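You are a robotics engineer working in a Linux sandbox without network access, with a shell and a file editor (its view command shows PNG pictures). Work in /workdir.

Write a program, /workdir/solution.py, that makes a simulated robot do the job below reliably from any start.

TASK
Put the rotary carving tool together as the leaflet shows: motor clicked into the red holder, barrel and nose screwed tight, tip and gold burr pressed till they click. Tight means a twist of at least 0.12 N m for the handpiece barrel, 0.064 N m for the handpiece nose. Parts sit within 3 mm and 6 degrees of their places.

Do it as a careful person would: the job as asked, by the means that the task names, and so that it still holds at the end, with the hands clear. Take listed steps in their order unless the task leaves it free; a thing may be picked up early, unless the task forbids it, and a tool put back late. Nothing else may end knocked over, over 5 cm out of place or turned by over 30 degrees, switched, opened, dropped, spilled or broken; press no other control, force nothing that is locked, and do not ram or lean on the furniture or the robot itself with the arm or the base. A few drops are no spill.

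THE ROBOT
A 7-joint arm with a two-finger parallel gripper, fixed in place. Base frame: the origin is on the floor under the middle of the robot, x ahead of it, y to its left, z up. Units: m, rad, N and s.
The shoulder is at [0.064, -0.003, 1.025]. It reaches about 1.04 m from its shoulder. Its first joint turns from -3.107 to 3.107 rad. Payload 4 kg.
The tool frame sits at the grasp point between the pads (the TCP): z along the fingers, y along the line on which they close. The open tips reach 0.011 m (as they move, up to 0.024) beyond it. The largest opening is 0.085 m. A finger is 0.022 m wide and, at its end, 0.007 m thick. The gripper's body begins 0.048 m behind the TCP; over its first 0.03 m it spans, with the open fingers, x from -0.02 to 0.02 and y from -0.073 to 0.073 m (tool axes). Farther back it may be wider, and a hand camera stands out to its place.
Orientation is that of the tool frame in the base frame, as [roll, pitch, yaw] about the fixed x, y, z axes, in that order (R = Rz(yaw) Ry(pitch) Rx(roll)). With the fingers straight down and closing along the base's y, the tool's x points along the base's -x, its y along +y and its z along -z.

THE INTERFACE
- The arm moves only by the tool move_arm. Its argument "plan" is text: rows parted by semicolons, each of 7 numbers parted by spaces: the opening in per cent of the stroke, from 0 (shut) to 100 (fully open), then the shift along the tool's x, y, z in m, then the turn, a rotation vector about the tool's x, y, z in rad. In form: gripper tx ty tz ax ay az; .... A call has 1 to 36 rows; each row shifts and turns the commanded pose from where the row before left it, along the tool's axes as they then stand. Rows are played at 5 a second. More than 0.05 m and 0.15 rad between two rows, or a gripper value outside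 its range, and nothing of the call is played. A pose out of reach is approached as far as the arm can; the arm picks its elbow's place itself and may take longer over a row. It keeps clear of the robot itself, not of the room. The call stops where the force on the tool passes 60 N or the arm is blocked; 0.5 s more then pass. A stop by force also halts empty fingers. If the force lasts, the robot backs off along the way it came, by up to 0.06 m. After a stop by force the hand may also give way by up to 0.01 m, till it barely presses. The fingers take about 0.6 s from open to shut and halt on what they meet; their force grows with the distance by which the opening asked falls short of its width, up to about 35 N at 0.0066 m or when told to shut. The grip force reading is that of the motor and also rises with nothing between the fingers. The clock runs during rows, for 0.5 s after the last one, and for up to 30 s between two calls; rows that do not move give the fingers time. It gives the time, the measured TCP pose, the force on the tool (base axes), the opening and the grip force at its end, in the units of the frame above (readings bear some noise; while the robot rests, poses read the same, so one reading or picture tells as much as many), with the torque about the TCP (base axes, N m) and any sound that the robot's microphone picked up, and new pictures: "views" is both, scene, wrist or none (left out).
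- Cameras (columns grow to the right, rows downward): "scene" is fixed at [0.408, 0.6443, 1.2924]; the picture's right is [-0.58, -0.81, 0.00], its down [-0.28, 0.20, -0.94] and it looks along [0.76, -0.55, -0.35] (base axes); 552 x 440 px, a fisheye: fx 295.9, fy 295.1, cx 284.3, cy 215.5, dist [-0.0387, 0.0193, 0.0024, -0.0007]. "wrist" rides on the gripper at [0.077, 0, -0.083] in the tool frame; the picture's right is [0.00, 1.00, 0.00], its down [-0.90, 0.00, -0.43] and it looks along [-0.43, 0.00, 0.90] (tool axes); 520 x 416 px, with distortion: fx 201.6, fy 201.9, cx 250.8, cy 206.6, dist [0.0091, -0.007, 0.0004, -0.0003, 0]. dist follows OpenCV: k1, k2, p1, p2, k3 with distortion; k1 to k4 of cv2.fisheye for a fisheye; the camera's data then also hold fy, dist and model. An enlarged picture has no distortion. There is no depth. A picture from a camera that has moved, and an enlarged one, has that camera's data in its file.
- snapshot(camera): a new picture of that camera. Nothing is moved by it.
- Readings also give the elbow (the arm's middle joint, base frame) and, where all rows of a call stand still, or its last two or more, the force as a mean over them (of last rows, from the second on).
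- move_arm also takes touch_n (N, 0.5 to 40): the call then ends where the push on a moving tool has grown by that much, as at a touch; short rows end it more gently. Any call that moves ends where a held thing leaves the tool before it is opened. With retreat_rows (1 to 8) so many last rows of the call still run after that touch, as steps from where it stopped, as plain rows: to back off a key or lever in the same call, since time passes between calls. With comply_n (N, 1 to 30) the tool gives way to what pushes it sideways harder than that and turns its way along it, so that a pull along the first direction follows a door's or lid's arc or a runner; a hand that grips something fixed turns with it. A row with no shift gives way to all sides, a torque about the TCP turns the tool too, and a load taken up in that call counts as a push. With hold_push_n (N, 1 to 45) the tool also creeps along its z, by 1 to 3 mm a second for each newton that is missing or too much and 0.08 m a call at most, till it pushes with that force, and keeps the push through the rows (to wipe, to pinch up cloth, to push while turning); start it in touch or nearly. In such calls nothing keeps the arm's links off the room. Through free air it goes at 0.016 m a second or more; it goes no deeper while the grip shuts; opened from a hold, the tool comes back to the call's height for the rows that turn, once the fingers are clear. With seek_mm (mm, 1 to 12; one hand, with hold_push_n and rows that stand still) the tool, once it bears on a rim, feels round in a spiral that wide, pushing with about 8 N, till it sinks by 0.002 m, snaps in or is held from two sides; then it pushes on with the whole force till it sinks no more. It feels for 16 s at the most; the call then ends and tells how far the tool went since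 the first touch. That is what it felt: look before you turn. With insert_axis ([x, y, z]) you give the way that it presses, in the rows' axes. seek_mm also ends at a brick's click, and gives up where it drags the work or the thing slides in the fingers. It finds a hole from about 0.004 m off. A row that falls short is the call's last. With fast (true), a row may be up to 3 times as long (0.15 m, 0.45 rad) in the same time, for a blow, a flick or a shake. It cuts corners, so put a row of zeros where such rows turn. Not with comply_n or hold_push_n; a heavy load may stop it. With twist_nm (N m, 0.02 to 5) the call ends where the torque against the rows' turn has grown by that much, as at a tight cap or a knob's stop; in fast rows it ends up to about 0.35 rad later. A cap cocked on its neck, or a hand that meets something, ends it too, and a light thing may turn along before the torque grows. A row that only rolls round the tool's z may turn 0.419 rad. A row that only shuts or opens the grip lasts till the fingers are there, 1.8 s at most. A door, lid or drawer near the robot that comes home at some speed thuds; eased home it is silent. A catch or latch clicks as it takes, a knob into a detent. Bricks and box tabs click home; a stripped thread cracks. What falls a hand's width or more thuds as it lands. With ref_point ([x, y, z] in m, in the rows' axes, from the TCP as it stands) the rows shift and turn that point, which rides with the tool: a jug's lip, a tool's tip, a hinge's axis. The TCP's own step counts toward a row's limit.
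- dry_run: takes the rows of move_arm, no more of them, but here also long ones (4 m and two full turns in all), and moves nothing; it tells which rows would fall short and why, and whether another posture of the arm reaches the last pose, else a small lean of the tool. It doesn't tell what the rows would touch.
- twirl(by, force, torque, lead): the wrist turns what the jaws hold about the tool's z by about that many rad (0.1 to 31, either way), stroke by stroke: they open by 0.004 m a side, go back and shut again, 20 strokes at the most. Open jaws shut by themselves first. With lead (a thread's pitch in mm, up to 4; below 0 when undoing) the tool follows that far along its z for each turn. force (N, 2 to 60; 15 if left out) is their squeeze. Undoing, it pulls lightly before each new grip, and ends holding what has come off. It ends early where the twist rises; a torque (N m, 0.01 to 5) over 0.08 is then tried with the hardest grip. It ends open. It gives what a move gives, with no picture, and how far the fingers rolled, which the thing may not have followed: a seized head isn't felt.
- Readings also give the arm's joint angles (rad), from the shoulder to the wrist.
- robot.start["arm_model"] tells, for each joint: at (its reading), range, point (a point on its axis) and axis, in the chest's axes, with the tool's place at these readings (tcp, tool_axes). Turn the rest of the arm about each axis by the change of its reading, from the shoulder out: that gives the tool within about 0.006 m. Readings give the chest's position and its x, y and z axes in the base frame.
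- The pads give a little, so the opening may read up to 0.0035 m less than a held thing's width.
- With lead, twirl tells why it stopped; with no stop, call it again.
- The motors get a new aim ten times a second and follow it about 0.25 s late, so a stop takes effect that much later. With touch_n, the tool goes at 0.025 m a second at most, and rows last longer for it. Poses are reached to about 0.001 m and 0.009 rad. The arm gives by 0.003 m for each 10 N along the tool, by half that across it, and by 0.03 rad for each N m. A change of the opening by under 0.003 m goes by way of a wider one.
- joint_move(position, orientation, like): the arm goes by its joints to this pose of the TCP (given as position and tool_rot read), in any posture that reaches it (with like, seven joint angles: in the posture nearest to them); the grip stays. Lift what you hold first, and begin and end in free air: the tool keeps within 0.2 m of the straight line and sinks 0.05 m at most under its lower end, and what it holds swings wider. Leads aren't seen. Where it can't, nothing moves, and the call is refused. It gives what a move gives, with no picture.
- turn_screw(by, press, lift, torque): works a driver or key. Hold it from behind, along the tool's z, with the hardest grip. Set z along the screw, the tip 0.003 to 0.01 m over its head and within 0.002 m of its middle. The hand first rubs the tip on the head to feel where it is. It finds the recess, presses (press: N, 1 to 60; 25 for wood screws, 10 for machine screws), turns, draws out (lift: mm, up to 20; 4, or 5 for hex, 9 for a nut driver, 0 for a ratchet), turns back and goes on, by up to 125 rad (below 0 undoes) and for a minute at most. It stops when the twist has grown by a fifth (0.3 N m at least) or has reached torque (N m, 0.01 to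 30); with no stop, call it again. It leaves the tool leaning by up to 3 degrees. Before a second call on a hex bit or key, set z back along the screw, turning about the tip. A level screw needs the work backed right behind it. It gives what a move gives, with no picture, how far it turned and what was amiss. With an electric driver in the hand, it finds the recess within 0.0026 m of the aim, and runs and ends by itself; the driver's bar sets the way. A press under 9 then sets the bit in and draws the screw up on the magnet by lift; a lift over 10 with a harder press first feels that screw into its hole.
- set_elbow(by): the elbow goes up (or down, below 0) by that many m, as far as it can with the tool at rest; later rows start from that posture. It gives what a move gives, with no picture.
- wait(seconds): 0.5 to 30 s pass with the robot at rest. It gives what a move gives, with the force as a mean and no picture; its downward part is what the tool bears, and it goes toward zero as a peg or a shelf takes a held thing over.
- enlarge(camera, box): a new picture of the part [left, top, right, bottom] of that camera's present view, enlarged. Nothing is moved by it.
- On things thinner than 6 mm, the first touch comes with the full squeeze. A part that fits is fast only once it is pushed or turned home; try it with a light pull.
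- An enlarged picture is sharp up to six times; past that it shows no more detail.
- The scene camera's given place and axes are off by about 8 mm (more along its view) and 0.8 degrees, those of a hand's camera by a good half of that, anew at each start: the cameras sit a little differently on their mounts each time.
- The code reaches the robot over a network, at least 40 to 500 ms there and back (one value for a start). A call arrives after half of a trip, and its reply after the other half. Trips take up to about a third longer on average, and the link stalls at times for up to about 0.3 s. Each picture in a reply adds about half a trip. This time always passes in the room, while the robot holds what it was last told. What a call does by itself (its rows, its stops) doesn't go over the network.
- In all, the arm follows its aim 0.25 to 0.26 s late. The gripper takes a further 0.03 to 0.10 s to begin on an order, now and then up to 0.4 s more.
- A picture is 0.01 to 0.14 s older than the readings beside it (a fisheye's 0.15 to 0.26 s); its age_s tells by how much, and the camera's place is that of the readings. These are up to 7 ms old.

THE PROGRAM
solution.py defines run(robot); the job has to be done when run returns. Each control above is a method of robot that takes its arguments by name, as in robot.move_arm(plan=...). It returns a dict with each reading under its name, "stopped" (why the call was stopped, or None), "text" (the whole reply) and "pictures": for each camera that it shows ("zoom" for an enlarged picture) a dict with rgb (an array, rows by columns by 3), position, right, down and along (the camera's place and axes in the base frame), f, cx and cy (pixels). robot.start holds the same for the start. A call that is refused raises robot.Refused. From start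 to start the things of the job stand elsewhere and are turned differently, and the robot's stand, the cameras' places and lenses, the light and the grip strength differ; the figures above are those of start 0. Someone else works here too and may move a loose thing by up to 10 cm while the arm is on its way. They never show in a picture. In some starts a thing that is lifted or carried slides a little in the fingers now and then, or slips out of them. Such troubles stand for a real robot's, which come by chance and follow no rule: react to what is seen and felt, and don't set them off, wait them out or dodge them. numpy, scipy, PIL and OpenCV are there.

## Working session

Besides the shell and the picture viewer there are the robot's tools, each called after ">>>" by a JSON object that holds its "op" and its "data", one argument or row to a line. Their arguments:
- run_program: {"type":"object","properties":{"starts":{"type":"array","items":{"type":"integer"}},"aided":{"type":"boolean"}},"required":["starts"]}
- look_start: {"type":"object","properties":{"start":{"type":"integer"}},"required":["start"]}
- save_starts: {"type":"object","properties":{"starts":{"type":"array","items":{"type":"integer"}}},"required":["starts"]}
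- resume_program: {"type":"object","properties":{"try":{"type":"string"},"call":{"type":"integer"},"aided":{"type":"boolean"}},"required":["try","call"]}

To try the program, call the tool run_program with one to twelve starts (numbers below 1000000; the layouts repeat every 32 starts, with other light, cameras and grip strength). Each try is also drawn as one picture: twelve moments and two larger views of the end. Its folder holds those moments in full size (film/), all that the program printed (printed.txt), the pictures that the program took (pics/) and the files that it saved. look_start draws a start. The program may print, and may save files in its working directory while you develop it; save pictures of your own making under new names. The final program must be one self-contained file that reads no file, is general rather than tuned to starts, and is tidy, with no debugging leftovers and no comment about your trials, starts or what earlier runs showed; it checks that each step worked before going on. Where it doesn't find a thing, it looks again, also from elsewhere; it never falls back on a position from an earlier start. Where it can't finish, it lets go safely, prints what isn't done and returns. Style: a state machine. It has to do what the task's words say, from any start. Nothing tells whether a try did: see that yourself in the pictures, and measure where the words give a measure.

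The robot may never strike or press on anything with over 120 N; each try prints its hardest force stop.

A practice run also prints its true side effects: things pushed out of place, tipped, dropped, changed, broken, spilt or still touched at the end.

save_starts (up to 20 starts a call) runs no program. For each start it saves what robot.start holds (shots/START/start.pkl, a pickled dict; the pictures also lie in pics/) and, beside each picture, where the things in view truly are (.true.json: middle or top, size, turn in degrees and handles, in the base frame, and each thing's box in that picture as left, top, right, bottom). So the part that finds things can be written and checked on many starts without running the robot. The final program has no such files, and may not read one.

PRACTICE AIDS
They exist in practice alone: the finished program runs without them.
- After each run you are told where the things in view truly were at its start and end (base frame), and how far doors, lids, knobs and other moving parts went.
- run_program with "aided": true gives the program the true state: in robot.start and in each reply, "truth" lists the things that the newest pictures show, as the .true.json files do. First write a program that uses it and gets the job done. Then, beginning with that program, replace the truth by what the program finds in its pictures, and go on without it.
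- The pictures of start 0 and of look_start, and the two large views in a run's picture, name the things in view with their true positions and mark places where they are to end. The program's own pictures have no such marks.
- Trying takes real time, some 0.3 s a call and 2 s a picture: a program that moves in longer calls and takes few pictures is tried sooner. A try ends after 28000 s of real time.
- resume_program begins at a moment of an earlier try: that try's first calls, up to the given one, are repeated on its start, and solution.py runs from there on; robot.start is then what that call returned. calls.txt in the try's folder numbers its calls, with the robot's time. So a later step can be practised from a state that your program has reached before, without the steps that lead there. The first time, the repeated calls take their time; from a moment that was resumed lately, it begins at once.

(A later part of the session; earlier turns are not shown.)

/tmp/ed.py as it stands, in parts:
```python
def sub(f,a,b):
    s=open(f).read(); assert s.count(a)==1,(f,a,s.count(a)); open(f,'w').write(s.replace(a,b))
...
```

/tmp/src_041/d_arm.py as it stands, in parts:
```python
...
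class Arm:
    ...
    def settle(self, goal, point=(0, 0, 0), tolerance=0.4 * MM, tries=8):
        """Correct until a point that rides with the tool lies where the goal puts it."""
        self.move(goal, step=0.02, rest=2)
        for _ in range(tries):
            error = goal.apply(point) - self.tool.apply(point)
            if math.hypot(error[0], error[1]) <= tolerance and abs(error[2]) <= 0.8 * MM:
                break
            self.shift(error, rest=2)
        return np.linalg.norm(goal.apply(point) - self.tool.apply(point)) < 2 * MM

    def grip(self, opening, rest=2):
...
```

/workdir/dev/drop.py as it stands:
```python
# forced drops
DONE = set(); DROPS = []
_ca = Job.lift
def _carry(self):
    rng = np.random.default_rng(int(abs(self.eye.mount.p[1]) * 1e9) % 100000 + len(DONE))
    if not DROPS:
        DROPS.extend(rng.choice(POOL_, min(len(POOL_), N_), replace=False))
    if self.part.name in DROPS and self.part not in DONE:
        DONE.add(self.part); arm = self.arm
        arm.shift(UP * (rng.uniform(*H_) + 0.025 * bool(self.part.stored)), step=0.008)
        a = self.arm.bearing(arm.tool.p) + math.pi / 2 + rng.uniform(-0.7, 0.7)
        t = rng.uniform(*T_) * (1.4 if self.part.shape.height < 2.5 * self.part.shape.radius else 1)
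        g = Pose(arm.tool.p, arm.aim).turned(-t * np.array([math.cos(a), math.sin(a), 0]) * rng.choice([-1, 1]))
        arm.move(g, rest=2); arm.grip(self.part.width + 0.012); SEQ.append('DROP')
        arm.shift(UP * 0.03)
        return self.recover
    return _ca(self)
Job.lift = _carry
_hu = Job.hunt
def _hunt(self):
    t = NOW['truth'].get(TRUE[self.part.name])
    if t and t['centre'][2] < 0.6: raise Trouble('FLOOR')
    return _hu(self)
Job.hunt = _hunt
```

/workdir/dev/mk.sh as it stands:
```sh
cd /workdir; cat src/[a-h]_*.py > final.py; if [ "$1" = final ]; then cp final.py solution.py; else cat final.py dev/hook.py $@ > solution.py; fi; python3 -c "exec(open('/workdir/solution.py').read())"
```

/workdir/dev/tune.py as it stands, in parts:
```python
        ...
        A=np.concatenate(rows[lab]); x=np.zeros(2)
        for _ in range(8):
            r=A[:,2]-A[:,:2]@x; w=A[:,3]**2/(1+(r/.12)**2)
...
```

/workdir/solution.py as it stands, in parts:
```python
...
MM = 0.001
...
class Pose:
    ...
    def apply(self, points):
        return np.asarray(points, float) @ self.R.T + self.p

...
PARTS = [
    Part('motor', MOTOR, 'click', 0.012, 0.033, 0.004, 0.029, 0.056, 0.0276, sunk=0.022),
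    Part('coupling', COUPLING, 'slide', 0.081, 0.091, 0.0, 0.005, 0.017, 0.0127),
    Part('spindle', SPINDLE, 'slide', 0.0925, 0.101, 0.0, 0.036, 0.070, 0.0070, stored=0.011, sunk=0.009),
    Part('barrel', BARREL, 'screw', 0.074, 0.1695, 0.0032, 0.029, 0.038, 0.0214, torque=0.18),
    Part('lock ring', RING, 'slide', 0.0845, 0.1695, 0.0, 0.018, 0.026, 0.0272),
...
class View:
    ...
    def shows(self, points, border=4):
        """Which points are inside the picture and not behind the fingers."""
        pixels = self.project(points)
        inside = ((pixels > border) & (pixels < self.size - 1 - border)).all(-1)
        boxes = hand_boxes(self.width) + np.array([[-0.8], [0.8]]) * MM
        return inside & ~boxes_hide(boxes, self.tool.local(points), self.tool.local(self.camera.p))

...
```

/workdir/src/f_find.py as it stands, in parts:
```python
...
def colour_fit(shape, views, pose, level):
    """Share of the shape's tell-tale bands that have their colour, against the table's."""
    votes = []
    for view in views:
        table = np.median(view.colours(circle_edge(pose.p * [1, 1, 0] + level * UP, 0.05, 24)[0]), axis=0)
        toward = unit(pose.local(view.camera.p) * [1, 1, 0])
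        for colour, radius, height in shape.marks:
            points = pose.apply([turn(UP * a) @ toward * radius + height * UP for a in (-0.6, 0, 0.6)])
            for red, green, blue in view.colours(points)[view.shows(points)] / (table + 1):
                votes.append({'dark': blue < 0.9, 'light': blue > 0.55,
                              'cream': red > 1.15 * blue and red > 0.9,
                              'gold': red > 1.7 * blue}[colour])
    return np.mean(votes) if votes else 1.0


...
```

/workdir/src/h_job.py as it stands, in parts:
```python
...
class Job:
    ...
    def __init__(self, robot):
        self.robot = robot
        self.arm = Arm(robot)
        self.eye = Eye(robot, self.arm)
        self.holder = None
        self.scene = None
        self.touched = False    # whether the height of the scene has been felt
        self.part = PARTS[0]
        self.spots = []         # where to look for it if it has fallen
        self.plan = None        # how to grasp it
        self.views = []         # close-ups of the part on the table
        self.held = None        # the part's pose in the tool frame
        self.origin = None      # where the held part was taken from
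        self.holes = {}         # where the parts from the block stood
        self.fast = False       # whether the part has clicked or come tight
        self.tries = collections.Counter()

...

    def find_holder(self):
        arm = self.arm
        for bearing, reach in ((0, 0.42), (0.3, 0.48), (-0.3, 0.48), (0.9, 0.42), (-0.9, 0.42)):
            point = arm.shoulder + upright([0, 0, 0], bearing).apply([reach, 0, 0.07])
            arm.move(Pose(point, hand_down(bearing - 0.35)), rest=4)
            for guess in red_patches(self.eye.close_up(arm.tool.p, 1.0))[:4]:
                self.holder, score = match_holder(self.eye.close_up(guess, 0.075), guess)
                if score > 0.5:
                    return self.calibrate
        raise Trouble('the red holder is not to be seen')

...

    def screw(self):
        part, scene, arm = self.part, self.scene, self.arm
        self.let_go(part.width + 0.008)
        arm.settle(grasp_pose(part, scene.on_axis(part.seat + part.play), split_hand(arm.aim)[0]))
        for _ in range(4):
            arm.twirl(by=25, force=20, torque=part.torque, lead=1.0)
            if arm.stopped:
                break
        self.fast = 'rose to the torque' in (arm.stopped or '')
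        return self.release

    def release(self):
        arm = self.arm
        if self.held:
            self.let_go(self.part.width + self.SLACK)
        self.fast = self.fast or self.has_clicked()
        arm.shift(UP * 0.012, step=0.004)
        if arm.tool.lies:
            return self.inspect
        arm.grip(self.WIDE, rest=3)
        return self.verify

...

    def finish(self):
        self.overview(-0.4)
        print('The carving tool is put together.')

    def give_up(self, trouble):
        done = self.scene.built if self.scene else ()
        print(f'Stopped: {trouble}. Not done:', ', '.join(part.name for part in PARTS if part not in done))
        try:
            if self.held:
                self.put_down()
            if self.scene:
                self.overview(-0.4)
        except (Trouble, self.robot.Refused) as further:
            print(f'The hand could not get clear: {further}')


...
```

```bash
cd /workdir && cat > /tmp/d.py <<'EOF'
POOL_=['coupling','barrel','lock ring','nose','gold burr']; N_=5; H_=(0.012,0.02); T_=(0.55,0.62)
_fg = fallen_grasps
def fallen_grasps(part, place, ground, endwise=False):
    j = NOW['job']
    if not endwise and not j.tries[part, 'set the part down'] and j.tries[part, 'grasp the part'] < 4: return []
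    return _fg(part, place, ground, endwise)
EOF
sh dev/mk.sh /tmp/d.py dev/drop.py
```

```text
(no output)
```

>>> {"op": "run_program", "data": {
  "starts": [123,124,125,126],
  "aided": true
}}

```text
start 123: the program ran to its end; ended at 1668 s after 700 calls; force stops 0; side effects: none; picture: runs/042_start123/film.png
truly, at the start (base frame, m): drive coupling middle [0.566, -0.011, 0.75], turned 165.0 degrees; collet spindle middle [0.755, -0.13, 0.789], turned -79.0 degrees; ribbed lock ring middle [0.826, 0.006, 0.755], turned -149.0 degrees; handpiece motor middle [0.752, 0.042, 0.779], turned 101.0 degrees; handpiece barrel middle [0.635, 0.049, 0.764], turned -175.0 degrees; handpiece nose middle [0.775, 0.095, 0.765], turned -125.0 degrees; nose tip middle [0.48, -0.051, 0.745], turned -63.0 degrees
truly, at the end (base frame, m): collet spindle middle [0.68, -0.02, 0.871], turned -79.0 degrees; ribbed lock ring middle [0.68, -0.02, 0.839], turned 74.0 degrees; handpiece motor middle [0.68, -0.02, 0.792], turned 88.0 degrees; handpiece barrel middle [0.68, -0.02, 0.838], turned -164.0 degrees; handpiece nose middle [0.68, -0.02, 0.879], turned -43.0 degrees; nose tip middle [0.68, -0.02, 0.905], turned -62.0 degrees; gold ball burr middle [0.842, -0.193, 0.743], turned -101.0 degrees; blue taper burr middle [0.763, -0.169, 0.771], turned -78.0 degrees; burr block middle [0.763, -0.169, 0.75], turned -78.0 degrees; carving tool leaflet middle [0.999, -0.021, 0.873], turned -87.0 degrees
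Stopped: could not find room for the fingers (gold burr). Not done: gold burr
|motor * SEEK pre. |coupling gra DROP LOST sur HUNT |coupling~ gra lif car set |coupling~ * rel INSP ver |spindle *. |barrel gra DROP LOST sur |barrel * scr. |lock ring gra DROP LOST sur HUNT |lock ring~ gra lif car set |lock ring~ * rel INSP ver |nose gra DROP LOST sur HUNT |nose~ gra lif car set |nose~ * rel INSP ver ins scr. |tip * pre. |gold burr gra DROP LOST sur HUNT |gold burr~ sur HUNT |gold burr~ sur HUNT |gold burr~ sur HUNT |gold burr~ cpu 298

start 124: the program ran to its end; ended at 1093 s after 462 calls; force stops 0; side effects: none; picture: runs/042_start124/film.png
truly, at the start (base frame, m): drive coupling middle [0.771, -0.021, 0.75], turned 138.0 degrees; collet spindle middle [0.715, -0.046, 0.789], turned -97.0 degrees; ribbed lock ring middle [0.711, 0.044, 0.755], turned 160.0 degrees; handpiece motor middle [0.578, -0.065, 0.779], turned -43.0 degrees; handpiece barrel middle [0.569, -0.128, 0.764], turned -107.0 degrees; handpiece nose middle [0.787, -0.068, 0.765], turned -118.0 degrees; nose tip middle [0.609, 0.175, 0.745], turned -177.0 degrees; gold ball burr middle [0.705, -0.126, 0.77], turned -97.0 degrees
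truly, at the end (base frame, m): collet spindle middle [0.63, -0.02, 0.871], turned -108.0 degrees; ribbed lock ring middle [0.63, -0.02, 0.839], turned 157.0 degrees; handpiece motor middle [0.63, -0.02, 0.792], turned -32.0 degrees; handpiece barrel middle [0.63, -0.02, 0.838], turned -101.0 degrees; handpiece nose middle [0.75, -0.062, 0.762], turned -109.0 degrees; nose tip middle [0.609, 0.175, 0.745], turned -177.0 degrees; gold ball burr middle [0.705, -0.126, 0.77], turned -98.0 degrees; blue taper burr middle [0.71, -0.086, 0.771], turned -98.0 degrees; burr block middle [0.71, -0.086, 0.75], turned -98.0 degrees; carving tool leaflet middle [0.924, -0.016, 0.873], turned -89.0 degrees
Stopped: could not find room for the fingers (nose). Not done: nose, tip, gold burr
|motor * pre. |coupling gra DROP LOST sur |coupling *. |spindle gra lif car ali SLID5.6 ins. |barrel gra DROP LOST sur |barrel * scr. |lock ring gra DROP LOST sur |lock ring *. |nose gra DROP LOST sur HUNT HUNT |nose~ sur HUNT |nose~ sur HUNT |nose~ sur HUNT HUNT |nose~ cpu 304

start 125: the program ran to its end; ended at 1432 s after 654 calls; force stops 0; side effects: none; picture: runs/042_start125/film.png
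truly, at the start (base frame, m): drive coupling middle [0.678, 0.087, 0.75], turned -36.0 degrees; collet spindle middle [0.613, -0.145, 0.789], turned -54.0 degrees; ribbed lock ring middle [0.461, -0.167, 0.755], turned -141.0 degrees; handpiece motor middle [0.73, 0.137, 0.779], turned -74.0 degrees; handpiece barrel middle [0.48, 0.076, 0.764], turned 48.0 degrees; handpiece nose middle [0.739, -0.026, 0.765], turned -170.0 degrees; nose tip middle [0.55, -0.122, 0.745], turned -32.0 degrees; burr block middle [0.636, -0.177, 0.75], turned -54.0 degrees
truly, at the end (base frame, m): collet spindle middle [0.63, -0.02, 0.871], turned -53.0 degrees; ribbed lock ring middle [0.63, -0.02, 0.839], turned -141.0 degrees; handpiece motor middle [0.63, -0.02, 0.792], turned -92.0 degrees; handpiece barrel middle [0.63, -0.02, 0.838], turned 39.0 degrees; handpiece nose middle [0.63, -0.02, 0.879], turned -172.0 degrees; nose tip middle [0.63, -0.02, 0.905], turned -33.0 degrees; gold ball burr middle [0.63, -0.02, 0.915], turned -127.0 degrees; blue taper burr middle [0.636, -0.176, 0.771], turned -53.0 degrees; burr block middle [0.636, -0.176, 0.75], turned -53.0 degrees; carving tool leaflet middle [0.934, -0.025, 0.873], turned -86.0 degrees
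The carving tool is put together.
|motor * pre. |coupling gra DROP LOST sur HUNT |coupling~ gra lif car set |coupling~ * rel INSP ver |spindle *. |barrel gra DROP LOST sur |barrel * scr. |lock ring gra DROP LOST sur |lock ring *. |nose gra DROP LOST sur |nose * scr. |tip * pre. |gold burr gra DROP LOST sur HUNT |gold burr~ gra sur HUNT |gold burr~ gra lif LOST sur HUNT |gold burr~ gra lif car set |gold burr~ * rel INSP ver fin cpu 251

start 126: the program ran to its end; ended at 1521 s after 638 calls; force stops 0; side effects: none; picture: runs/042_start126/film.png
truly, at the start (base frame, m): drive coupling middle [0.543, 0.03, 0.75], turned 126.0 degrees; collet spindle middle [0.777, -0.006, 0.789], turned -124.0 degrees; ribbed lock ring middle [0.635, -0.081, 0.755], turned 102.0 degrees; handpiece motor middle [0.791, 0.098, 0.779], turned -161.0 degrees; handpiece barrel middle [0.532, -0.015, 0.764], turned 120.0 degrees; handpiece nose middle [0.714, 0.178, 0.765], turned 32.0 degrees; nose tip middle [0.684, 0.096, 0.745], turned -9.0 degrees; gold ball burr middle [0.732, -0.072, 0.77], turned -124.0 degrees; blue taper burr middle [0.755, -0.039, 0.771], turned -124.0 degrees
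truly, at the end (base frame, m): collet spindle middle [0.63, 0.03, 0.871], turned -126.0 degrees; ribbed lock ring middle [0.63, 0.03, 0.839], turned 38.0 degrees; handpiece motor middle [0.63, 0.03, 0.792], turned -152.0 degrees; handpiece barrel middle [0.63, 0.03, 0.838], turned 113.0 degrees; handpiece nose middle [0.63, 0.03, 0.879], turned 30.0 degrees; nose tip middle [0.63, 0.03, 0.905], turned -21.0 degrees; gold ball burr middle [0.785, -0.114, 0.743], turned -131.0 degrees; blue taper burr middle [0.755, -0.038, 0.771], turned -124.0 degrees; burr block middle [0.755, -0.038, 0.75], turned -124.0 degrees; carving tool leaflet middle [0.935, 0.037, 0.873], turned -91.0 degrees
Stopped: could not find room for the fingers (gold burr). Not done: gold burr
|motor * pre. ins pre. |coupling gra DROP LOST sur HUNT |coupling~ gra lif car set |coupling~ * rel INSP ver |spindle *. |barrel gra DROP LOST sur |barrel * scr. |lock ring gra DROP LOST sur HUNT |lock ring~ gra lif car set |lock ring~ * rel INSP ver |nose gra DROP LOST sur |nose * scr. |tip * SEEK pre. |gold burr gra DROP LOST sur HUNT |gold burr~ sur HUNT |gold burr~ sur HUNT |gold burr~ sur HUNT |gold burr~ cpu 300
```

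```bash
cd /workdir && ls runs | tail -5 && tail -c 600 solution.py && python3 dev/t22.py 042_start123 042_start124 042_start126
```

```text
041_start122
042_start123
042_start124
042_start125
042_start126
pi / 2 + rng.uniform(-0.7, 0.7)
        t = rng.uniform(*T_) * (1.4 if self.part.shape.height < 2.5 * self.part.shape.radius else 1)
        g = Pose(arm.tool.p, arm.aim).turned(-t * np.array([math.cos(a), math.sin(a), 0]) * rng.choice([-1, 1]))
        arm.move(g, rest=2); arm.grip(self.part.width + 0.012); SEQ.append('DROP')
        arm.shift(UP * 0.03)
        return self.recover
    return _ca(self)
Job.lift = _carry
_hu = Job.hunt
def _hunt(self):
    t = NOW['truth'].get(TRUE[self.part.name])
    if t and t['centre'][2] < 0.6: raise Trouble('FLOOR')
    return _hu(self)
Job.hunt = _hunt
042_start123 gold burr None move first: gold burr 0.2 0.2 s
042_start124 nose (np.float64(0.018792709417035574), 0.0, np.float64(0.0416), False, np.float64(0.014724374426916265)) move first: nose 0.7 1.1 s
042_start126 gold burr (np.float64(0.04712276808065721), 0.16, np.float64(0.026000000000000002), False, np.float64(0.014721636317081371)) move first: gold burr 0.3 0.2 s
```

```bash
cd /workdir && cp -r src /tmp/src_042 && sh dev/mk.sh final && (python3 -m pyflakes solution.py 2>&1 | head; awk 'length>116{print FILENAME": "FNR": "length}' solution.py; python3 - <<'EOF'
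import ast,re,collections
src=open('/workdir/solution.py').read(); tree=ast.parse(src)
words=collections.Counter(re.findall(r'[A-Za-z_]\w*',src))
for n in ast.walk(tree):
    names=[]
    if isinstance(n,(ast.FunctionDef,ast.ClassDef)): names=[n.name]
    elif isinstance(n,ast.Name) and isinstance(n.ctx,ast.Store): names=[n.id]
    elif isinstance(n,ast.Attribute) and isinstance(n.ctx,ast.Store): names=[n.attr]
    elif isinstance(n,ast.alias): names=[n.asname or n.name]
    for m in names:
        if words[m]<2: print('once',m)
for f in ast.walk(tree):
    if isinstance(f,ast.FunctionDef):
        loads={n.id for n in ast.walk(f) if isinstance(n,ast.Name) and isinstance(n.ctx,ast.Load)}
        st={n.id for n in ast.walk(f) if isinstance(n,ast.Name) and isinstance(n.ctx,ast.Store)}|{a.arg for a in f.args.args}
        if st-loads-{'_','self'}: print(f.name,st-loads-{'_','self'})
attr_load={n.attr for n in ast.walk(tree) if isinstance(n,ast.Attribute) and isinstance(n.ctx,ast.Load)}
print({n.attr for n in ast.walk(tree) if isinstance(n,ast.Attribute) and isinstance(n.ctx,ast.Store)}-attr_load)
EOF
); cat src/c_view.py; grep -n "settle(" solution.py
```

```text
python3.13: No module named pyflakes
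once __mul__
once green
colour_fit {'green'}
extras {'gap', 'eye'}
extras {'gap'}
extras {'gap'}
contours {'gap', 'eye'}
extras {'gap', 'eye'}
edges {'eye'}
set()


# ---------------------------------------------------------------- pictures

class View:
    """An undistorted picture of the hand camera, with the state of the hand at that time."""

    BINS = 12               # edge directions

    def __init__(self, picture, tool, width, mount, subject):
        self.rgb = picture['rgb']
        self.size = np.array(self.rgb.shape[1::-1])
        self.focal = picture['f']
        self.centre = np.array([picture['cx'], picture['cy']])
        self.tool, self.width = tool, width
        self.camera = tool * mount
        self.scale = self.pixel_size(subject)
        self.image = cv2.GaussianBlur(12 * np.sqrt(self.rgb.astype(np.float32) + 4), (0, 0), 0.9)
        dx, dy = (cv2.Sobel(self.image, cv2.CV_32F, *d, scale=0.125) for d in ((1, 0), (0, 1)))
        xx, yy, xy = (dx * dx).sum(2), (dy * dy).sum(2), (dx * dy).sum(2)
        self.slope = np.sqrt((xx + yy + np.hypot(xx - yy, 2 * xy)) / 2)
        self.direction = np.arctan2(2 * xy, xx - yy) / 2
        self.grain = max(0.5, float(np.percentile(self.slope, 40)))
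        self.maps = {}

    def project(self, points):
        seen = self.camera.local(points)
        return seen[..., :2] / np.maximum(seen[..., 2:], 0.01) * self.focal + self.centre

    def ray(self, pixels):
        flat = (np.asarray(pixels, float) - self.centre) / self.focal
        return np.concatenate([flat, np.ones_like(flat[..., :1])], -1) @ self.camera.R.T

    def pixel_size(self, point):
        return max(self.camera.local(point)[2], 0.01) / self.focal

    def shows(self, points, border=4):
        """Which points are inside the picture and not behind the fingers."""
        pixels = self.project(points)
        inside = ((pixels > border) & (pixels < self.size - 1 - border)).all(-1)
        boxes = hand_boxes(self.width) + np.array([[-0.8], [0.8]]) * MM
        return inside & ~boxes_hide(boxes, self.tool.local(points), self.tool.local(self.camera.p))

    def colours(self, points):
        pixels = np.clip(np.rint(self.project(points)), 0, self.size - 1).astype(int)
        return (self.image[pixels[..., 1], pixels[..., 0]] / 12) ** 2 - 4

    def since(self, earlier, plane):
        """This view with only those edges that the earlier one did not show on the plane of a pose."""
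        corners = plane.apply(grid([-0.1, 0.1], [-0.1, 0.1], [0]))
        mapping = cv2.getPerspectiveTransform(*(np.float32(view.project(corners)) for view in (earlier, self)))
        old = cv2.warpPerspective(cv2.dilate(earlier.slope, np.ones((5, 5), np.uint8)), mapping,
                                  self.slope.shape[::-1], borderValue=99)
        view = copy.copy(self)
        view.slope, view.maps = self.slope * (self.slope > 1.5 * old), {}
        return view

    def normals(self, points, tangents):
        pixels = self.project(points)
        along = unit(self.project(points + 0.1 * MM * tangents) - pixels)
        return pixels, np.stack([along[:, 1], -along[:, 0]], 1)

    def edge_map(self, slack):
        """Per edge direction and pixel: how near such an edge is beyond the usual clutter, in per cent."""
        slack = max(1, round(slack))
        if slack not in self.maps:
            y, x = np.indices(self.slope.shape, np.float32)
            cos, sin = np.cos(self.direction), np.sin(self.direction)
            ridge = np.ones(self.slope.shape, bool)
            for side in (-1, 1):
                ridge &= self.slope >= cv2.remap(self.slope, x + side * cos, y + side * sin, cv2.INTER_LINEAR)
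            strength = ridge * np.clip((self.slope / self.grain - 1.8) / 2.7, 0, 1)
            disc = cv2.getStructuringElement(cv2.MORPH_ELLIPSE, (2 * slack + 1,) * 2)
            layers = np.zeros((self.BINS, self.size[1] + 2, self.size[0] + 2), np.int8)
            for k in range(self.BINS):
                off = np.abs(wrap(self.direction - k * math.pi / self.BINS, math.pi))
                near = cv2.dilate(strength * np.clip(2.2 - off / 0.2, 0, 1).astype(np.float32), disc)
                near = cv2.GaussianBlur(near.astype(np.float32), (0, 0), 0.45 * slack)
                layers[k, 1:-1, 1:-1] = np.rint(100 * near - 70 * cv2.blur(near, (12 * slack + 1,) * 2))
            self.maps = dict([*self.maps.items()][-1:] + [(slack, layers)])
        return self.maps[slack]

    def support(self, points, tangents, offsets, slack):
        """Summed edge evidence for the points at each of the offsets; slack is in m."""
        layers = self.edge_map(slack / self.scale)
        normal = self.normals(points, tangents)[1]
        layer = np.rint(np.arctan2(normal[:, 1], normal[:, 0]) / math.pi * self.BINS).astype(int) % self.BINS
        seen = np.float32(self.camera.local(points)).T[:, None] + np.float32(offsets @ self.camera.R).T[..., None]
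        scale = float(self.focal) / np.maximum(seen[2], 0.01)
        x, y = (np.int32(np.clip(seen[k] * scale + float(self.centre[k] + 1.5), 0, float(self.size[k] + 1)))
                for k in (0, 1))
        return layers[layer, y, x].sum(1) / 100

    def snap(self, points, tangents, reach):
        """The nearest strong edge within `reach` pixels across each point: pixel, normal, weight."""
        pixels, normal = self.normals(points, tangents)
        along = np.stack([-normal[:, 1], normal[:, 0]], 1)
        steps = span(math.ceil(reach) + 1.5, 0.5)
        line = pixels[:, None] + normal[:, None] * steps[:, None]
        profile = sum(cv2.remap(self.image, (line + side * along[:, None]).astype(np.float32), None,
                                cv2.INTER_LINEAR, borderMode=cv2.BORDER_REPLICATE)
                      for side in (-1.5, 0, 1.5))
        slope, steps = np.linalg.norm(profile[:, 4:] - profile[:, :-4], axis=2) / 6, steps[2:-2]
        peak = (slope[:, 1:-1] >= slope[:, :-2]) & (slope[:, 1:-1] >= slope[:, 2:])
        merit = peak * np.sqrt(slope[:, 1:-1]) * np.exp(-0.5 * (steps[1:-1] / (0.7 * reach)) ** 2)
        best, row = merit.argmax(1) + 1, np.arange(len(points))
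        before, top, after = (slope[row, best + k] for k in (-1, 0, 1))
        offset = steps[best] + 0.25 * (before - after) / np.minimum(before - 2 * top + after, -1e-6)
        weight = peak.any(1) * np.clip((top / self.grain - 1.2) / 4, 0, 1)
        return pixels + normal * np.where(weight > 0, offset, 0)[:, None], normal, weight


# ---------------------------------------------------------------- matching shapes to pictures

def visible_edges(shape, pose, view, floor=-math.inf):
    """The shape's edges that the view shows, above the height `floor`, in the base frame."""
    points, tangents = shape.edges(pose.local(view.camera.p))
    points, tangents = pose.apply(points), tangents @ pose.R.T
    keep = view.shows(points) & (points[:, 2] > floor)
    return points[keep], tangents[keep]


def search(shape, views, poses, offsets, slack, floor=-math.inf):
    """Try each pose at each offset; returns the best placement and its share of matched edges."""
    best = (poses[0], -math.inf)
    for pose in poses:
        total, count = np.zeros(len(offsets)), 0
        for view in views:
            points, tangents = visible_edges(shape, pose, view, floor)
            if len(points):
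                total += view.support(points, tangents, offsets, slack)
                count += len(points)
        if total.max() / (count + 10) > best[1]:
            best = (pose.shifted(offsets[total.argmax()]), total.max() / (count + 10))
    return best


def solve(residuals, sigmas, guess, rounds=4):
    """Robust Gauss-Newton on residuals in pixels, with a prior of width `sigmas` around zero."""
    x = guess / sigmas
    for _ in range(rounds):
        r = residuals(x * sigmas)
        J = np.stack([(residuals((x + 1e-3 * e) * sigmas) - r) / 1e-3 for e in np.eye(len(x))], 1)
        w = 1 / (1 + (r / 0.8) ** 2)
        x -= np.linalg.solve(J.T @ (J * w[:, None]) + np.eye(len(x)), J.T @ (w * r) + x)
    return x * sigmas


def refine(shape, views, pose, sigmas, reaches=(1.2, 0.8, 0.5, 0.35), axes=np.eye(3),
           floor=-math.inf, prior=None, pivot=None):
    """Fit the pose to the edges.

    sigmas: freedom to shift along and to turn about the `axes` (six numbers), around `prior`;
    reaches: how far (mm) to look for edges in each round; pivot: the point that it turns about.
    """
    prior = prior or pose
    sigmas = np.maximum(np.array(sigmas, float), 1e-6)
    middle = shape.middle if pivot is None else prior.local(pivot)
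    for reach in reaches:
        matches = []
        for view in views:
            points, tangents = visible_edges(shape, pose, view, floor)
            if len(points):
                pixels = max(1.5, reach * MM / view.pixel_size(pose.p))
                matches.append((view, pose.local(points), *view.snap(points, tangents, pixels)))
        if not matches:
            break
        so_far = np.r_[(pose.apply(middle) - prior.apply(middle)) @ axes,
                       turn_vector(pose.R @ prior.R.T) @ axes]

        def place(x):
            return prior.turned(axes @ x[3:], prior.apply(middle)).shifted(axes @ x[:3])

        def residuals(x):
            trial = place(x)
            return np.concatenate([((view.project(trial.apply(points)) - found) * normal).sum(1) * weight
                                   for view, points, found, normal, weight in matches])

        pose = place(solve(residuals, sigmas, so_far))
    return pose


def agreement(shape, views, pose, floor=-math.inf, slack=0.5 * MM):
    """Share of the shape's visible edges that the pictures show at this pose."""
    return search(shape, views, [pose], np.zeros((1, 3)), slack, floor)[1]
718:    def settle(self, goal, point=(0, 0, 0), tolerance=0.4 * MM, tries=8):
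1419:        arm.settle(goal.shifted(UP * 0.025), self.held.p)
1552:        arm.settle(grip_frame(part, place) * self.plan.stance, tolerance=0.6 * MM)
1606:        arm.settle(self.nearest_tool_for(scene.on_axis(part.entry + 3 * MM)), self.held.p)
1645:        arm.settle(grasp_pose(part, scene.on_axis(part.seat + part.play), split_hand(arm.aim)[0]))
1689:        arm.settle(grasp_pose(part, pose, split_hand(arm.aim)[0]))
```

```bash
cd /workdir && cat > /tmp/e5.py <<'EOF'
exec(open('/tmp/ed.py').read())
D,F,G,H='src/d_arm.py','src/f_find.py','src/g_scene.py','src/h_job.py'
sub(D,"tolerance=0.4 * MM, tries=8):","tolerance=0.4 * MM):")
sub(D,"for _ in range(tries):","for _ in range(8):")
sub(D,"        return np.linalg.norm(goal.apply(point) - self.tool.apply(point)) < 2 * MM\n","")
sub(F,"for red, green, blue in","for red, _, blue in")
sub(H,"        self.holder = None\n        self.scene = None\n","        self.holder = None      # its rough pose, before the camera is calibrated\n        self.scene = None\n")
sub(H,"""        self.part = PARTS[0]
""","""        self.part = PARTS[0]    # the part at hand
""")
sub(H,'''    def find_holder(self):
''','''    def find_holder(self):
        """Look over the table, from one place after another, till the red holder shows."""
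''')
sub(H,'''    def screw(self):
''','''    def screw(self):
        """Turn the part down its thread, stroke by stroke, till the twist reaches its torque."""
''')
sub(H,'''    def release(self):
''','''    def release(self):
        """Let go of the fitted part and open the view of it."""
''')
sub(H,'''    def finish(self):
''','''    def finish(self):
        """Take the hand clear of the finished tool."""
''')
sub(H,'''    def give_up(self, trouble):
''','''    def give_up(self, trouble):
        """Tell what is not done, put down what is held and take the hand clear."""
''')
EOF
python3 /tmp/e5.py && sh dev/mk.sh final && grep -n -i "truth\|start [0-9]\|trial\b\|debug\|TODO\|open(" solution.py; wc -l solution.py; cp solution.py /tmp/solution_043.py; cp -r src /tmp/src_043
```

```text
568:            trial = place(x)
569:            return np.concatenate([((view.project(trial.apply(points)) - found) * normal).sum(1) * weight
846:        trial_mount, trial = unpack(x)
850:            errors.append(((view.project(trial.apply(points)) - found) * normal).sum(1) * weight)
1725 solution.py
```

>>> {"op": "run_program", "data": {
  "starts": [200,201,202,203,204,205,206,207]
}}

```text
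start 200: the program ran to its end; ended at 675 s after 313 calls; force stops 0; side effects: none; picture: runs/043_start200/film.png
truly, at the start (base frame, m): drive coupling middle [0.504, -0.02, 0.75], turned -163.0 degrees; collet spindle middle [0.73, -0.132, 0.789], turned -111.0 degrees; ribbed lock ring middle [0.574, -0.158, 0.755], turned -25.0 degrees; handpiece motor middle [0.662, 0.1, 0.779], turned 103.0 degrees; handpiece barrel middle [0.754, -0.004, 0.764], turned 178.0 degrees; handpiece nose middle [0.546, -0.007, 0.765], turned -31.0 degrees; nose tip middle [0.584, 0.101, 0.745], turned -41.0 degrees; gold ball burr middle [0.702, -0.207, 0.77], turned -111.0 degrees
truly, at the end (base frame, m): collet spindle middle [0.63, -0.02, 0.871], turned -111.0 degrees; ribbed lock ring middle [0.63, -0.02, 0.839], turned -30.0 degrees; handpiece motor middle [0.63, -0.02, 0.792], turned 88.0 degrees; handpiece barrel middle [0.63, -0.02, 0.838], turned -179.0 degrees; handpiece nose middle [0.63, -0.02, 0.879], turned -30.0 degrees; nose tip middle [0.63, -0.02, 0.905], turned -37.0 degrees; gold ball burr middle [0.63, -0.02, 0.915], turned -112.0 degrees; blue taper burr middle [0.715, -0.17, 0.771], turned -111.0 degrees; burr block middle [0.715, -0.17, 0.75], turned -111.0 degrees; carving tool leaflet middle [0.894, -0.025, 0.873], turned -93.0 degrees
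The carving tool is put together.

start 201: the program ran to its end; ended at 632 s after 285 calls; force stops 0; side effects: none; picture: runs/043_start201/film.png
truly, at the start (base frame, m): drive coupling middle [0.635, -0.235, 0.75], turned 108.0 degrees; collet spindle middle [0.637, -0.1, 0.789], turned -80.0 degrees; ribbed lock ring middle [0.441, -0.24, 0.755], turned 63.0 degrees; handpiece motor middle [0.67, 0.137, 0.779], turned 26.0 degrees; handpiece barrel middle [0.492, -0.052, 0.764], turned 89.0 degrees; handpiece nose middle [0.49, 0.149, 0.765], turned 103.0 degrees; nose tip middle [0.698, 0.081, 0.745], turned 177.0 degrees; gold ball burr middle [0.651, -0.178, 0.77], turned -80.0 degrees
truly, at the end (base frame, m): collet spindle middle [0.58, -0.02, 0.871], turned -79.0 degrees; ribbed lock ring middle [0.58, -0.02, 0.839], turned 63.0 degrees; handpiece motor middle [0.58, -0.02, 0.792], turned 28.0 degrees; handpiece barrel middle [0.58, -0.02, 0.838], turned 99.0 degrees; handpiece nose middle [0.58, -0.02, 0.879], turned 105.0 degrees; nose tip middle [0.58, -0.02, 0.905], turned 172.0 degrees; gold ball burr middle [0.58, -0.02, 0.915], turned -103.0 degrees; blue taper burr middle [0.645, -0.139, 0.771], turned -80.0 degrees; burr block middle [0.645, -0.139, 0.75], turned -80.0 degrees; carving tool leaflet middle [0.891, -0.034, 0.873], turned -94.0 degrees
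The carving tool is put together.

start 202: the program ran to its end; ended at 692 s after 313 calls; force stops 0; side effects: none; picture: runs/043_start202/film.png
truly, at the start (base frame, m): drive coupling middle [0.662, -0.154, 0.75], turned -84.0 degrees; collet spindle middle [0.791, -0.122, 0.789], turned -90.0 degrees; ribbed lock ring middle [0.526, -0.162, 0.755], turned 105.0 degrees; handpiece motor middle [0.59, -0.099, 0.779], turned -27.0 degrees; handpiece barrel middle [0.58, 0.11, 0.764], turned -28.0 degrees; handpiece nose middle [0.513, 0.093, 0.765], turned -169.0 degrees; nose tip middle [0.701, 0.067, 0.745], turned -55.0 degrees; gold ball burr middle [0.791, -0.202, 0.77], turned -90.0 degrees; blue taper burr middle [0.791, -0.162, 0.771], turned -90.0 degrees; burr block middle [0.791, -0.162, 0.75], turned -90.0 degrees
truly, at the end (base frame, m): collet spindle middle [0.68, -0.07, 0.871], turned -90.0 degrees; ribbed lock ring middle [0.68, -0.069, 0.839], turned 99.0 degrees; handpiece motor middle [0.68, -0.07, 0.792], turned -32.0 degrees; handpiece barrel middle [0.68, -0.07, 0.838], turned -27.0 degrees; handpiece nose middle [0.68, -0.07, 0.879], turned -165.0 degrees; nose tip middle [0.68, -0.07, 0.905], turned -55.0 degrees; gold ball burr middle [0.68, -0.07, 0.915], turned -91.0 degrees; blue taper burr middle [0.792, -0.161, 0.771], turned -90.0 degrees; burr block middle [0.792, -0.161, 0.75], turned -90.0 degrees; carving tool leaflet middle [0.968, -0.076, 0.873], turned -96.0 degrees
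The carving tool is put together.

start 203: the program ran to its end; ended at 715 s after 312 calls; force stops 0; side effects: none; picture: runs/043_start203/film.png
truly, at the start (base frame, m): drive coupling middle [0.587, 0.038, 0.75], turned -41.0 degrees; collet spindle middle [0.762, 0.043, 0.789], turned -86.0 degrees; ribbed lock ring middle [0.53, -0.062, 0.755], turned -63.0 degrees; handpiece motor middle [0.61, 0.1, 0.779], turned 53.0 degrees; handpiece barrel middle [0.518, 0.194, 0.764], turned 172.0 degrees; handpiece nose middle [0.581, 0.193, 0.765], turned -69.0 degrees; nose tip middle [0.636, 0.019, 0.745], turned 111.0 degrees; gold ball burr middle [0.767, -0.037, 0.77], turned -86.0 degrees; blue taper burr middle [0.764, 0.003, 0.771], turned -86.0 degrees; burr block middle [0.764, 0.003, 0.75], turned -86.0 degrees; blue plug middle [0.836, -0.31, 0.747], turned -90.0 degrees; black plug middle [0.75, -0.44, 0.747], turned -90.0 degrees
truly, at the end (base frame, m): collet spindle middle [0.68, 0.03, 0.871], turned -89.0 degrees; ribbed lock ring middle [0.68, 0.03, 0.839], turned -67.0 degrees; handpiece motor middle [0.68, 0.03, 0.792], turned 28.0 degrees; handpiece barrel middle [0.68, 0.03, 0.838], turned 168.0 degrees; handpiece nose middle [0.68, 0.03, 0.879], turned -70.0 degrees; nose tip middle [0.68, 0.03, 0.905], turned 108.0 degrees; gold ball burr middle [0.68, 0.03, 0.915], turned -86.0 degrees; blue taper burr middle [0.765, 0.003, 0.771], turned -86.0 degrees; burr block middle [0.765, 0.003, 0.75], turned -86.0 degrees; carving tool leaflet middle [0.93, 0.022, 0.873], turned -92.0 degrees
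The carving tool is put together.

start 204: the program ran to its end; ended at 655 s after 277 calls; force stops 0; side effects: none; picture: runs/043_start204/film.png
truly, at the start (base frame, m): drive coupling middle [0.732, -0.008, 0.75], turned -143.0 degrees; collet spindle middle [0.616, -0.105, 0.789], turned -57.0 degrees; ribbed lock ring middle [0.438, 0.001, 0.755], turned 36.0 degrees; handpiece motor middle [0.523, 0.059, 0.779], turned -68.0 degrees; handpiece barrel middle [0.422, 0.15, 0.764], turned -1.0 degrees; handpiece nose middle [0.593, 0.083, 0.765], turned 62.0 degrees; nose tip middle [0.439, -0.136, 0.745], turned -91.0 degrees; blue taper burr middle [0.638, -0.139, 0.771], turned -57.0 degrees; burr block middle [0.638, -0.139, 0.75], turned -57.0 degrees
truly, at the end (base frame, m): collet spindle middle [0.58, -0.02, 0.871], turned -58.0 degrees; ribbed lock ring middle [0.58, -0.02, 0.839], turned 38.0 degrees; handpiece motor middle [0.58, -0.02, 0.792], turned -92.0 degrees; handpiece barrel middle [0.58, -0.02, 0.838], turned 8.0 degrees; handpiece nose middle [0.58, -0.02, 0.879], turned 66.0 degrees; nose tip middle [0.58, -0.02, 0.905], turned -91.0 degrees; gold ball burr middle [0.58, -0.02, 0.915], turned -57.0 degrees; blue taper burr middle [0.638, -0.139, 0.771], turned -57.0 degrees; burr block middle [0.638, -0.138, 0.75], turned -57.0 degrees; carving tool leaflet middle [0.866, -0.025, 0.873], turned -91.0 degrees
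The carving tool is put together.

start 205: the program ran to its end; ended at 650 s after 292 calls; force stops 0; side effects: none; picture: runs/043_start205/film.png
truly, at the start (base frame, m): drive coupling middle [0.628, 0.146, 0.75], turned -129.0 degrees; collet spindle middle [0.677, -0.104, 0.789], turned -69.0 degrees; ribbed lock ring middle [0.473, -0.013, 0.755], turned -1.0 degrees; handpiece motor middle [0.549, -0.222, 0.779], turned -149.0 degrees; handpiece barrel middle [0.717, -0.01, 0.764], turned -21.0 degrees; handpiece nose middle [0.553, 0.179, 0.765], turned -105.0 degrees; nose tip middle [0.486, -0.09, 0.745], turned 25.0 degrees
truly, at the end (base frame, m): collet spindle middle [0.58, -0.02, 0.871], turned -68.0 degrees; ribbed lock ring middle [0.58, -0.02, 0.839], turned -1.0 degrees; handpiece motor middle [0.58, -0.02, 0.792], turned -152.0 degrees; handpiece barrel middle [0.58, -0.02, 0.838], turned -14.0 degrees; handpiece nose middle [0.58, -0.02, 0.879], turned -101.0 degrees; nose tip middle [0.58, -0.02, 0.905], turned 28.0 degrees; gold ball burr middle [0.58, -0.02, 0.915], turned -68.0 degrees; blue taper burr middle [0.691, -0.141, 0.771], turned -69.0 degrees; burr block middle [0.692, -0.141, 0.75], turned -69.0 degrees; carving tool leaflet middle [0.897, -0.036, 0.873], turned -88.0 degrees
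The carving tool is put together.

start 206: the program ran to its end; ended at 721 s after 279 calls; force stops 0; side effects: none; picture: runs/043_start206/film.png
truly, at the start (base frame, m): drive coupling middle [0.672, -0.17, 0.75], turned -166.0 degrees; collet spindle middle [0.814, -0.079, 0.789], turned -117.0 degrees; ribbed lock ring middle [0.784, 0.021, 0.755], turned 140.0 degrees; handpiece motor middle [0.854, 0.004, 0.779], turned -159.0 degrees; handpiece barrel middle [0.51, 0.015, 0.764], turned -123.0 degrees; handpiece nose middle [0.625, -0.135, 0.765], turned 27.0 degrees; nose tip middle [0.764, 0.105, 0.745], turned -112.0 degrees; gold ball burr middle [0.778, -0.15, 0.77], turned -117.0 degrees; blue taper burr middle [0.796, -0.114, 0.771], turned -117.0 degrees
truly, at the end (base frame, m): collet spindle middle [0.68, -0.019, 0.871], turned -119.0 degrees; ribbed lock ring middle [0.68, -0.02, 0.839], turned 138.0 degrees; handpiece motor middle [0.68, -0.02, 0.792], turned 148.0 degrees; handpiece barrel middle [0.68, -0.02, 0.838], turned -123.0 degrees; handpiece nose middle [0.68, -0.02, 0.879], turned 30.0 degrees; nose tip middle [0.68, -0.02, 0.905], turned -112.0 degrees; gold ball burr middle [0.68, -0.019, 0.915], turned -119.0 degrees; blue taper burr middle [0.796, -0.114, 0.771], turned -117.0 degrees; burr block middle [0.796, -0.114, 0.75], turned -117.0 degrees; carving tool leaflet middle [0.989, 0.002, 0.873], turned -91.0 degrees
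The carving tool is put together.

start 207: the program ran to its end; ended at 655 s after 287 calls; force stops 0; side effects: none; picture: runs/043_start207/film.png
truly, at the start (base frame, m): drive coupling middle [0.73, 0.027, 0.75], turned -56.0 degrees; collet spindle middle [0.672, -0.051, 0.789], turned -94.0 degrees; ribbed lock ring middle [0.666, 0.021, 0.755], turned 141.0 degrees; handpiece motor middle [0.581, 0.016, 0.779], turned -75.0 degrees; handpiece barrel middle [0.746, 0.111, 0.764], turned -18.0 degrees; handpiece nose middle [0.52, -0.05, 0.765], turned -77.0 degrees; nose tip middle [0.455, 0.023, 0.745], turned -121.0 degrees; gold ball burr middle [0.666, -0.131, 0.77], turned -94.0 degrees; burr block middle [0.669, -0.091, 0.75], turned -94.0 degrees
truly, at the end (base frame, m): collet spindle middle [0.58, 0.08, 0.871], turned -94.0 degrees; ribbed lock ring middle [0.58, 0.08, 0.839], turned 140.0 degrees; handpiece motor middle [0.58, 0.08, 0.792], turned -92.0 degrees; handpiece barrel middle [0.58, 0.08, 0.838], turned -10.0 degrees; handpiece nose middle [0.58, 0.08, 0.879], turned -68.0 degrees; nose tip middle [0.58, 0.08, 0.905], turned -118.0 degrees; gold ball burr middle [0.58, 0.08, 0.915], turned -124.0 degrees; blue taper burr middle [0.669, -0.091, 0.771], turned -94.0 degrees; burr block middle [0.669, -0.091, 0.75], turned -94.0 degrees; carving tool leaflet middle [0.898, 0.088, 0.873], turned -96.0 degrees
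The carving tool is put together.
```

```bash
cd /workdir && ls runs/043_start200 | head; sed -n '1,3p' runs/043_start200/calls.txt | cut -c1-200; grep -n -i "twirl\|snap" runs/043_start200/calls.txt | cut -c1-260 | head -12
```

```text
calls.txt
film
film.png
pics
printed.txt
solution.py
1 2.2 s move_arm
2 2.3 s enlarge
3 2.5 s enlarge
177:177 347.8 s twirl
178:178 372.8 s twirl
237:237 528.9 s twirl
238:238 564.8 s twirl
```

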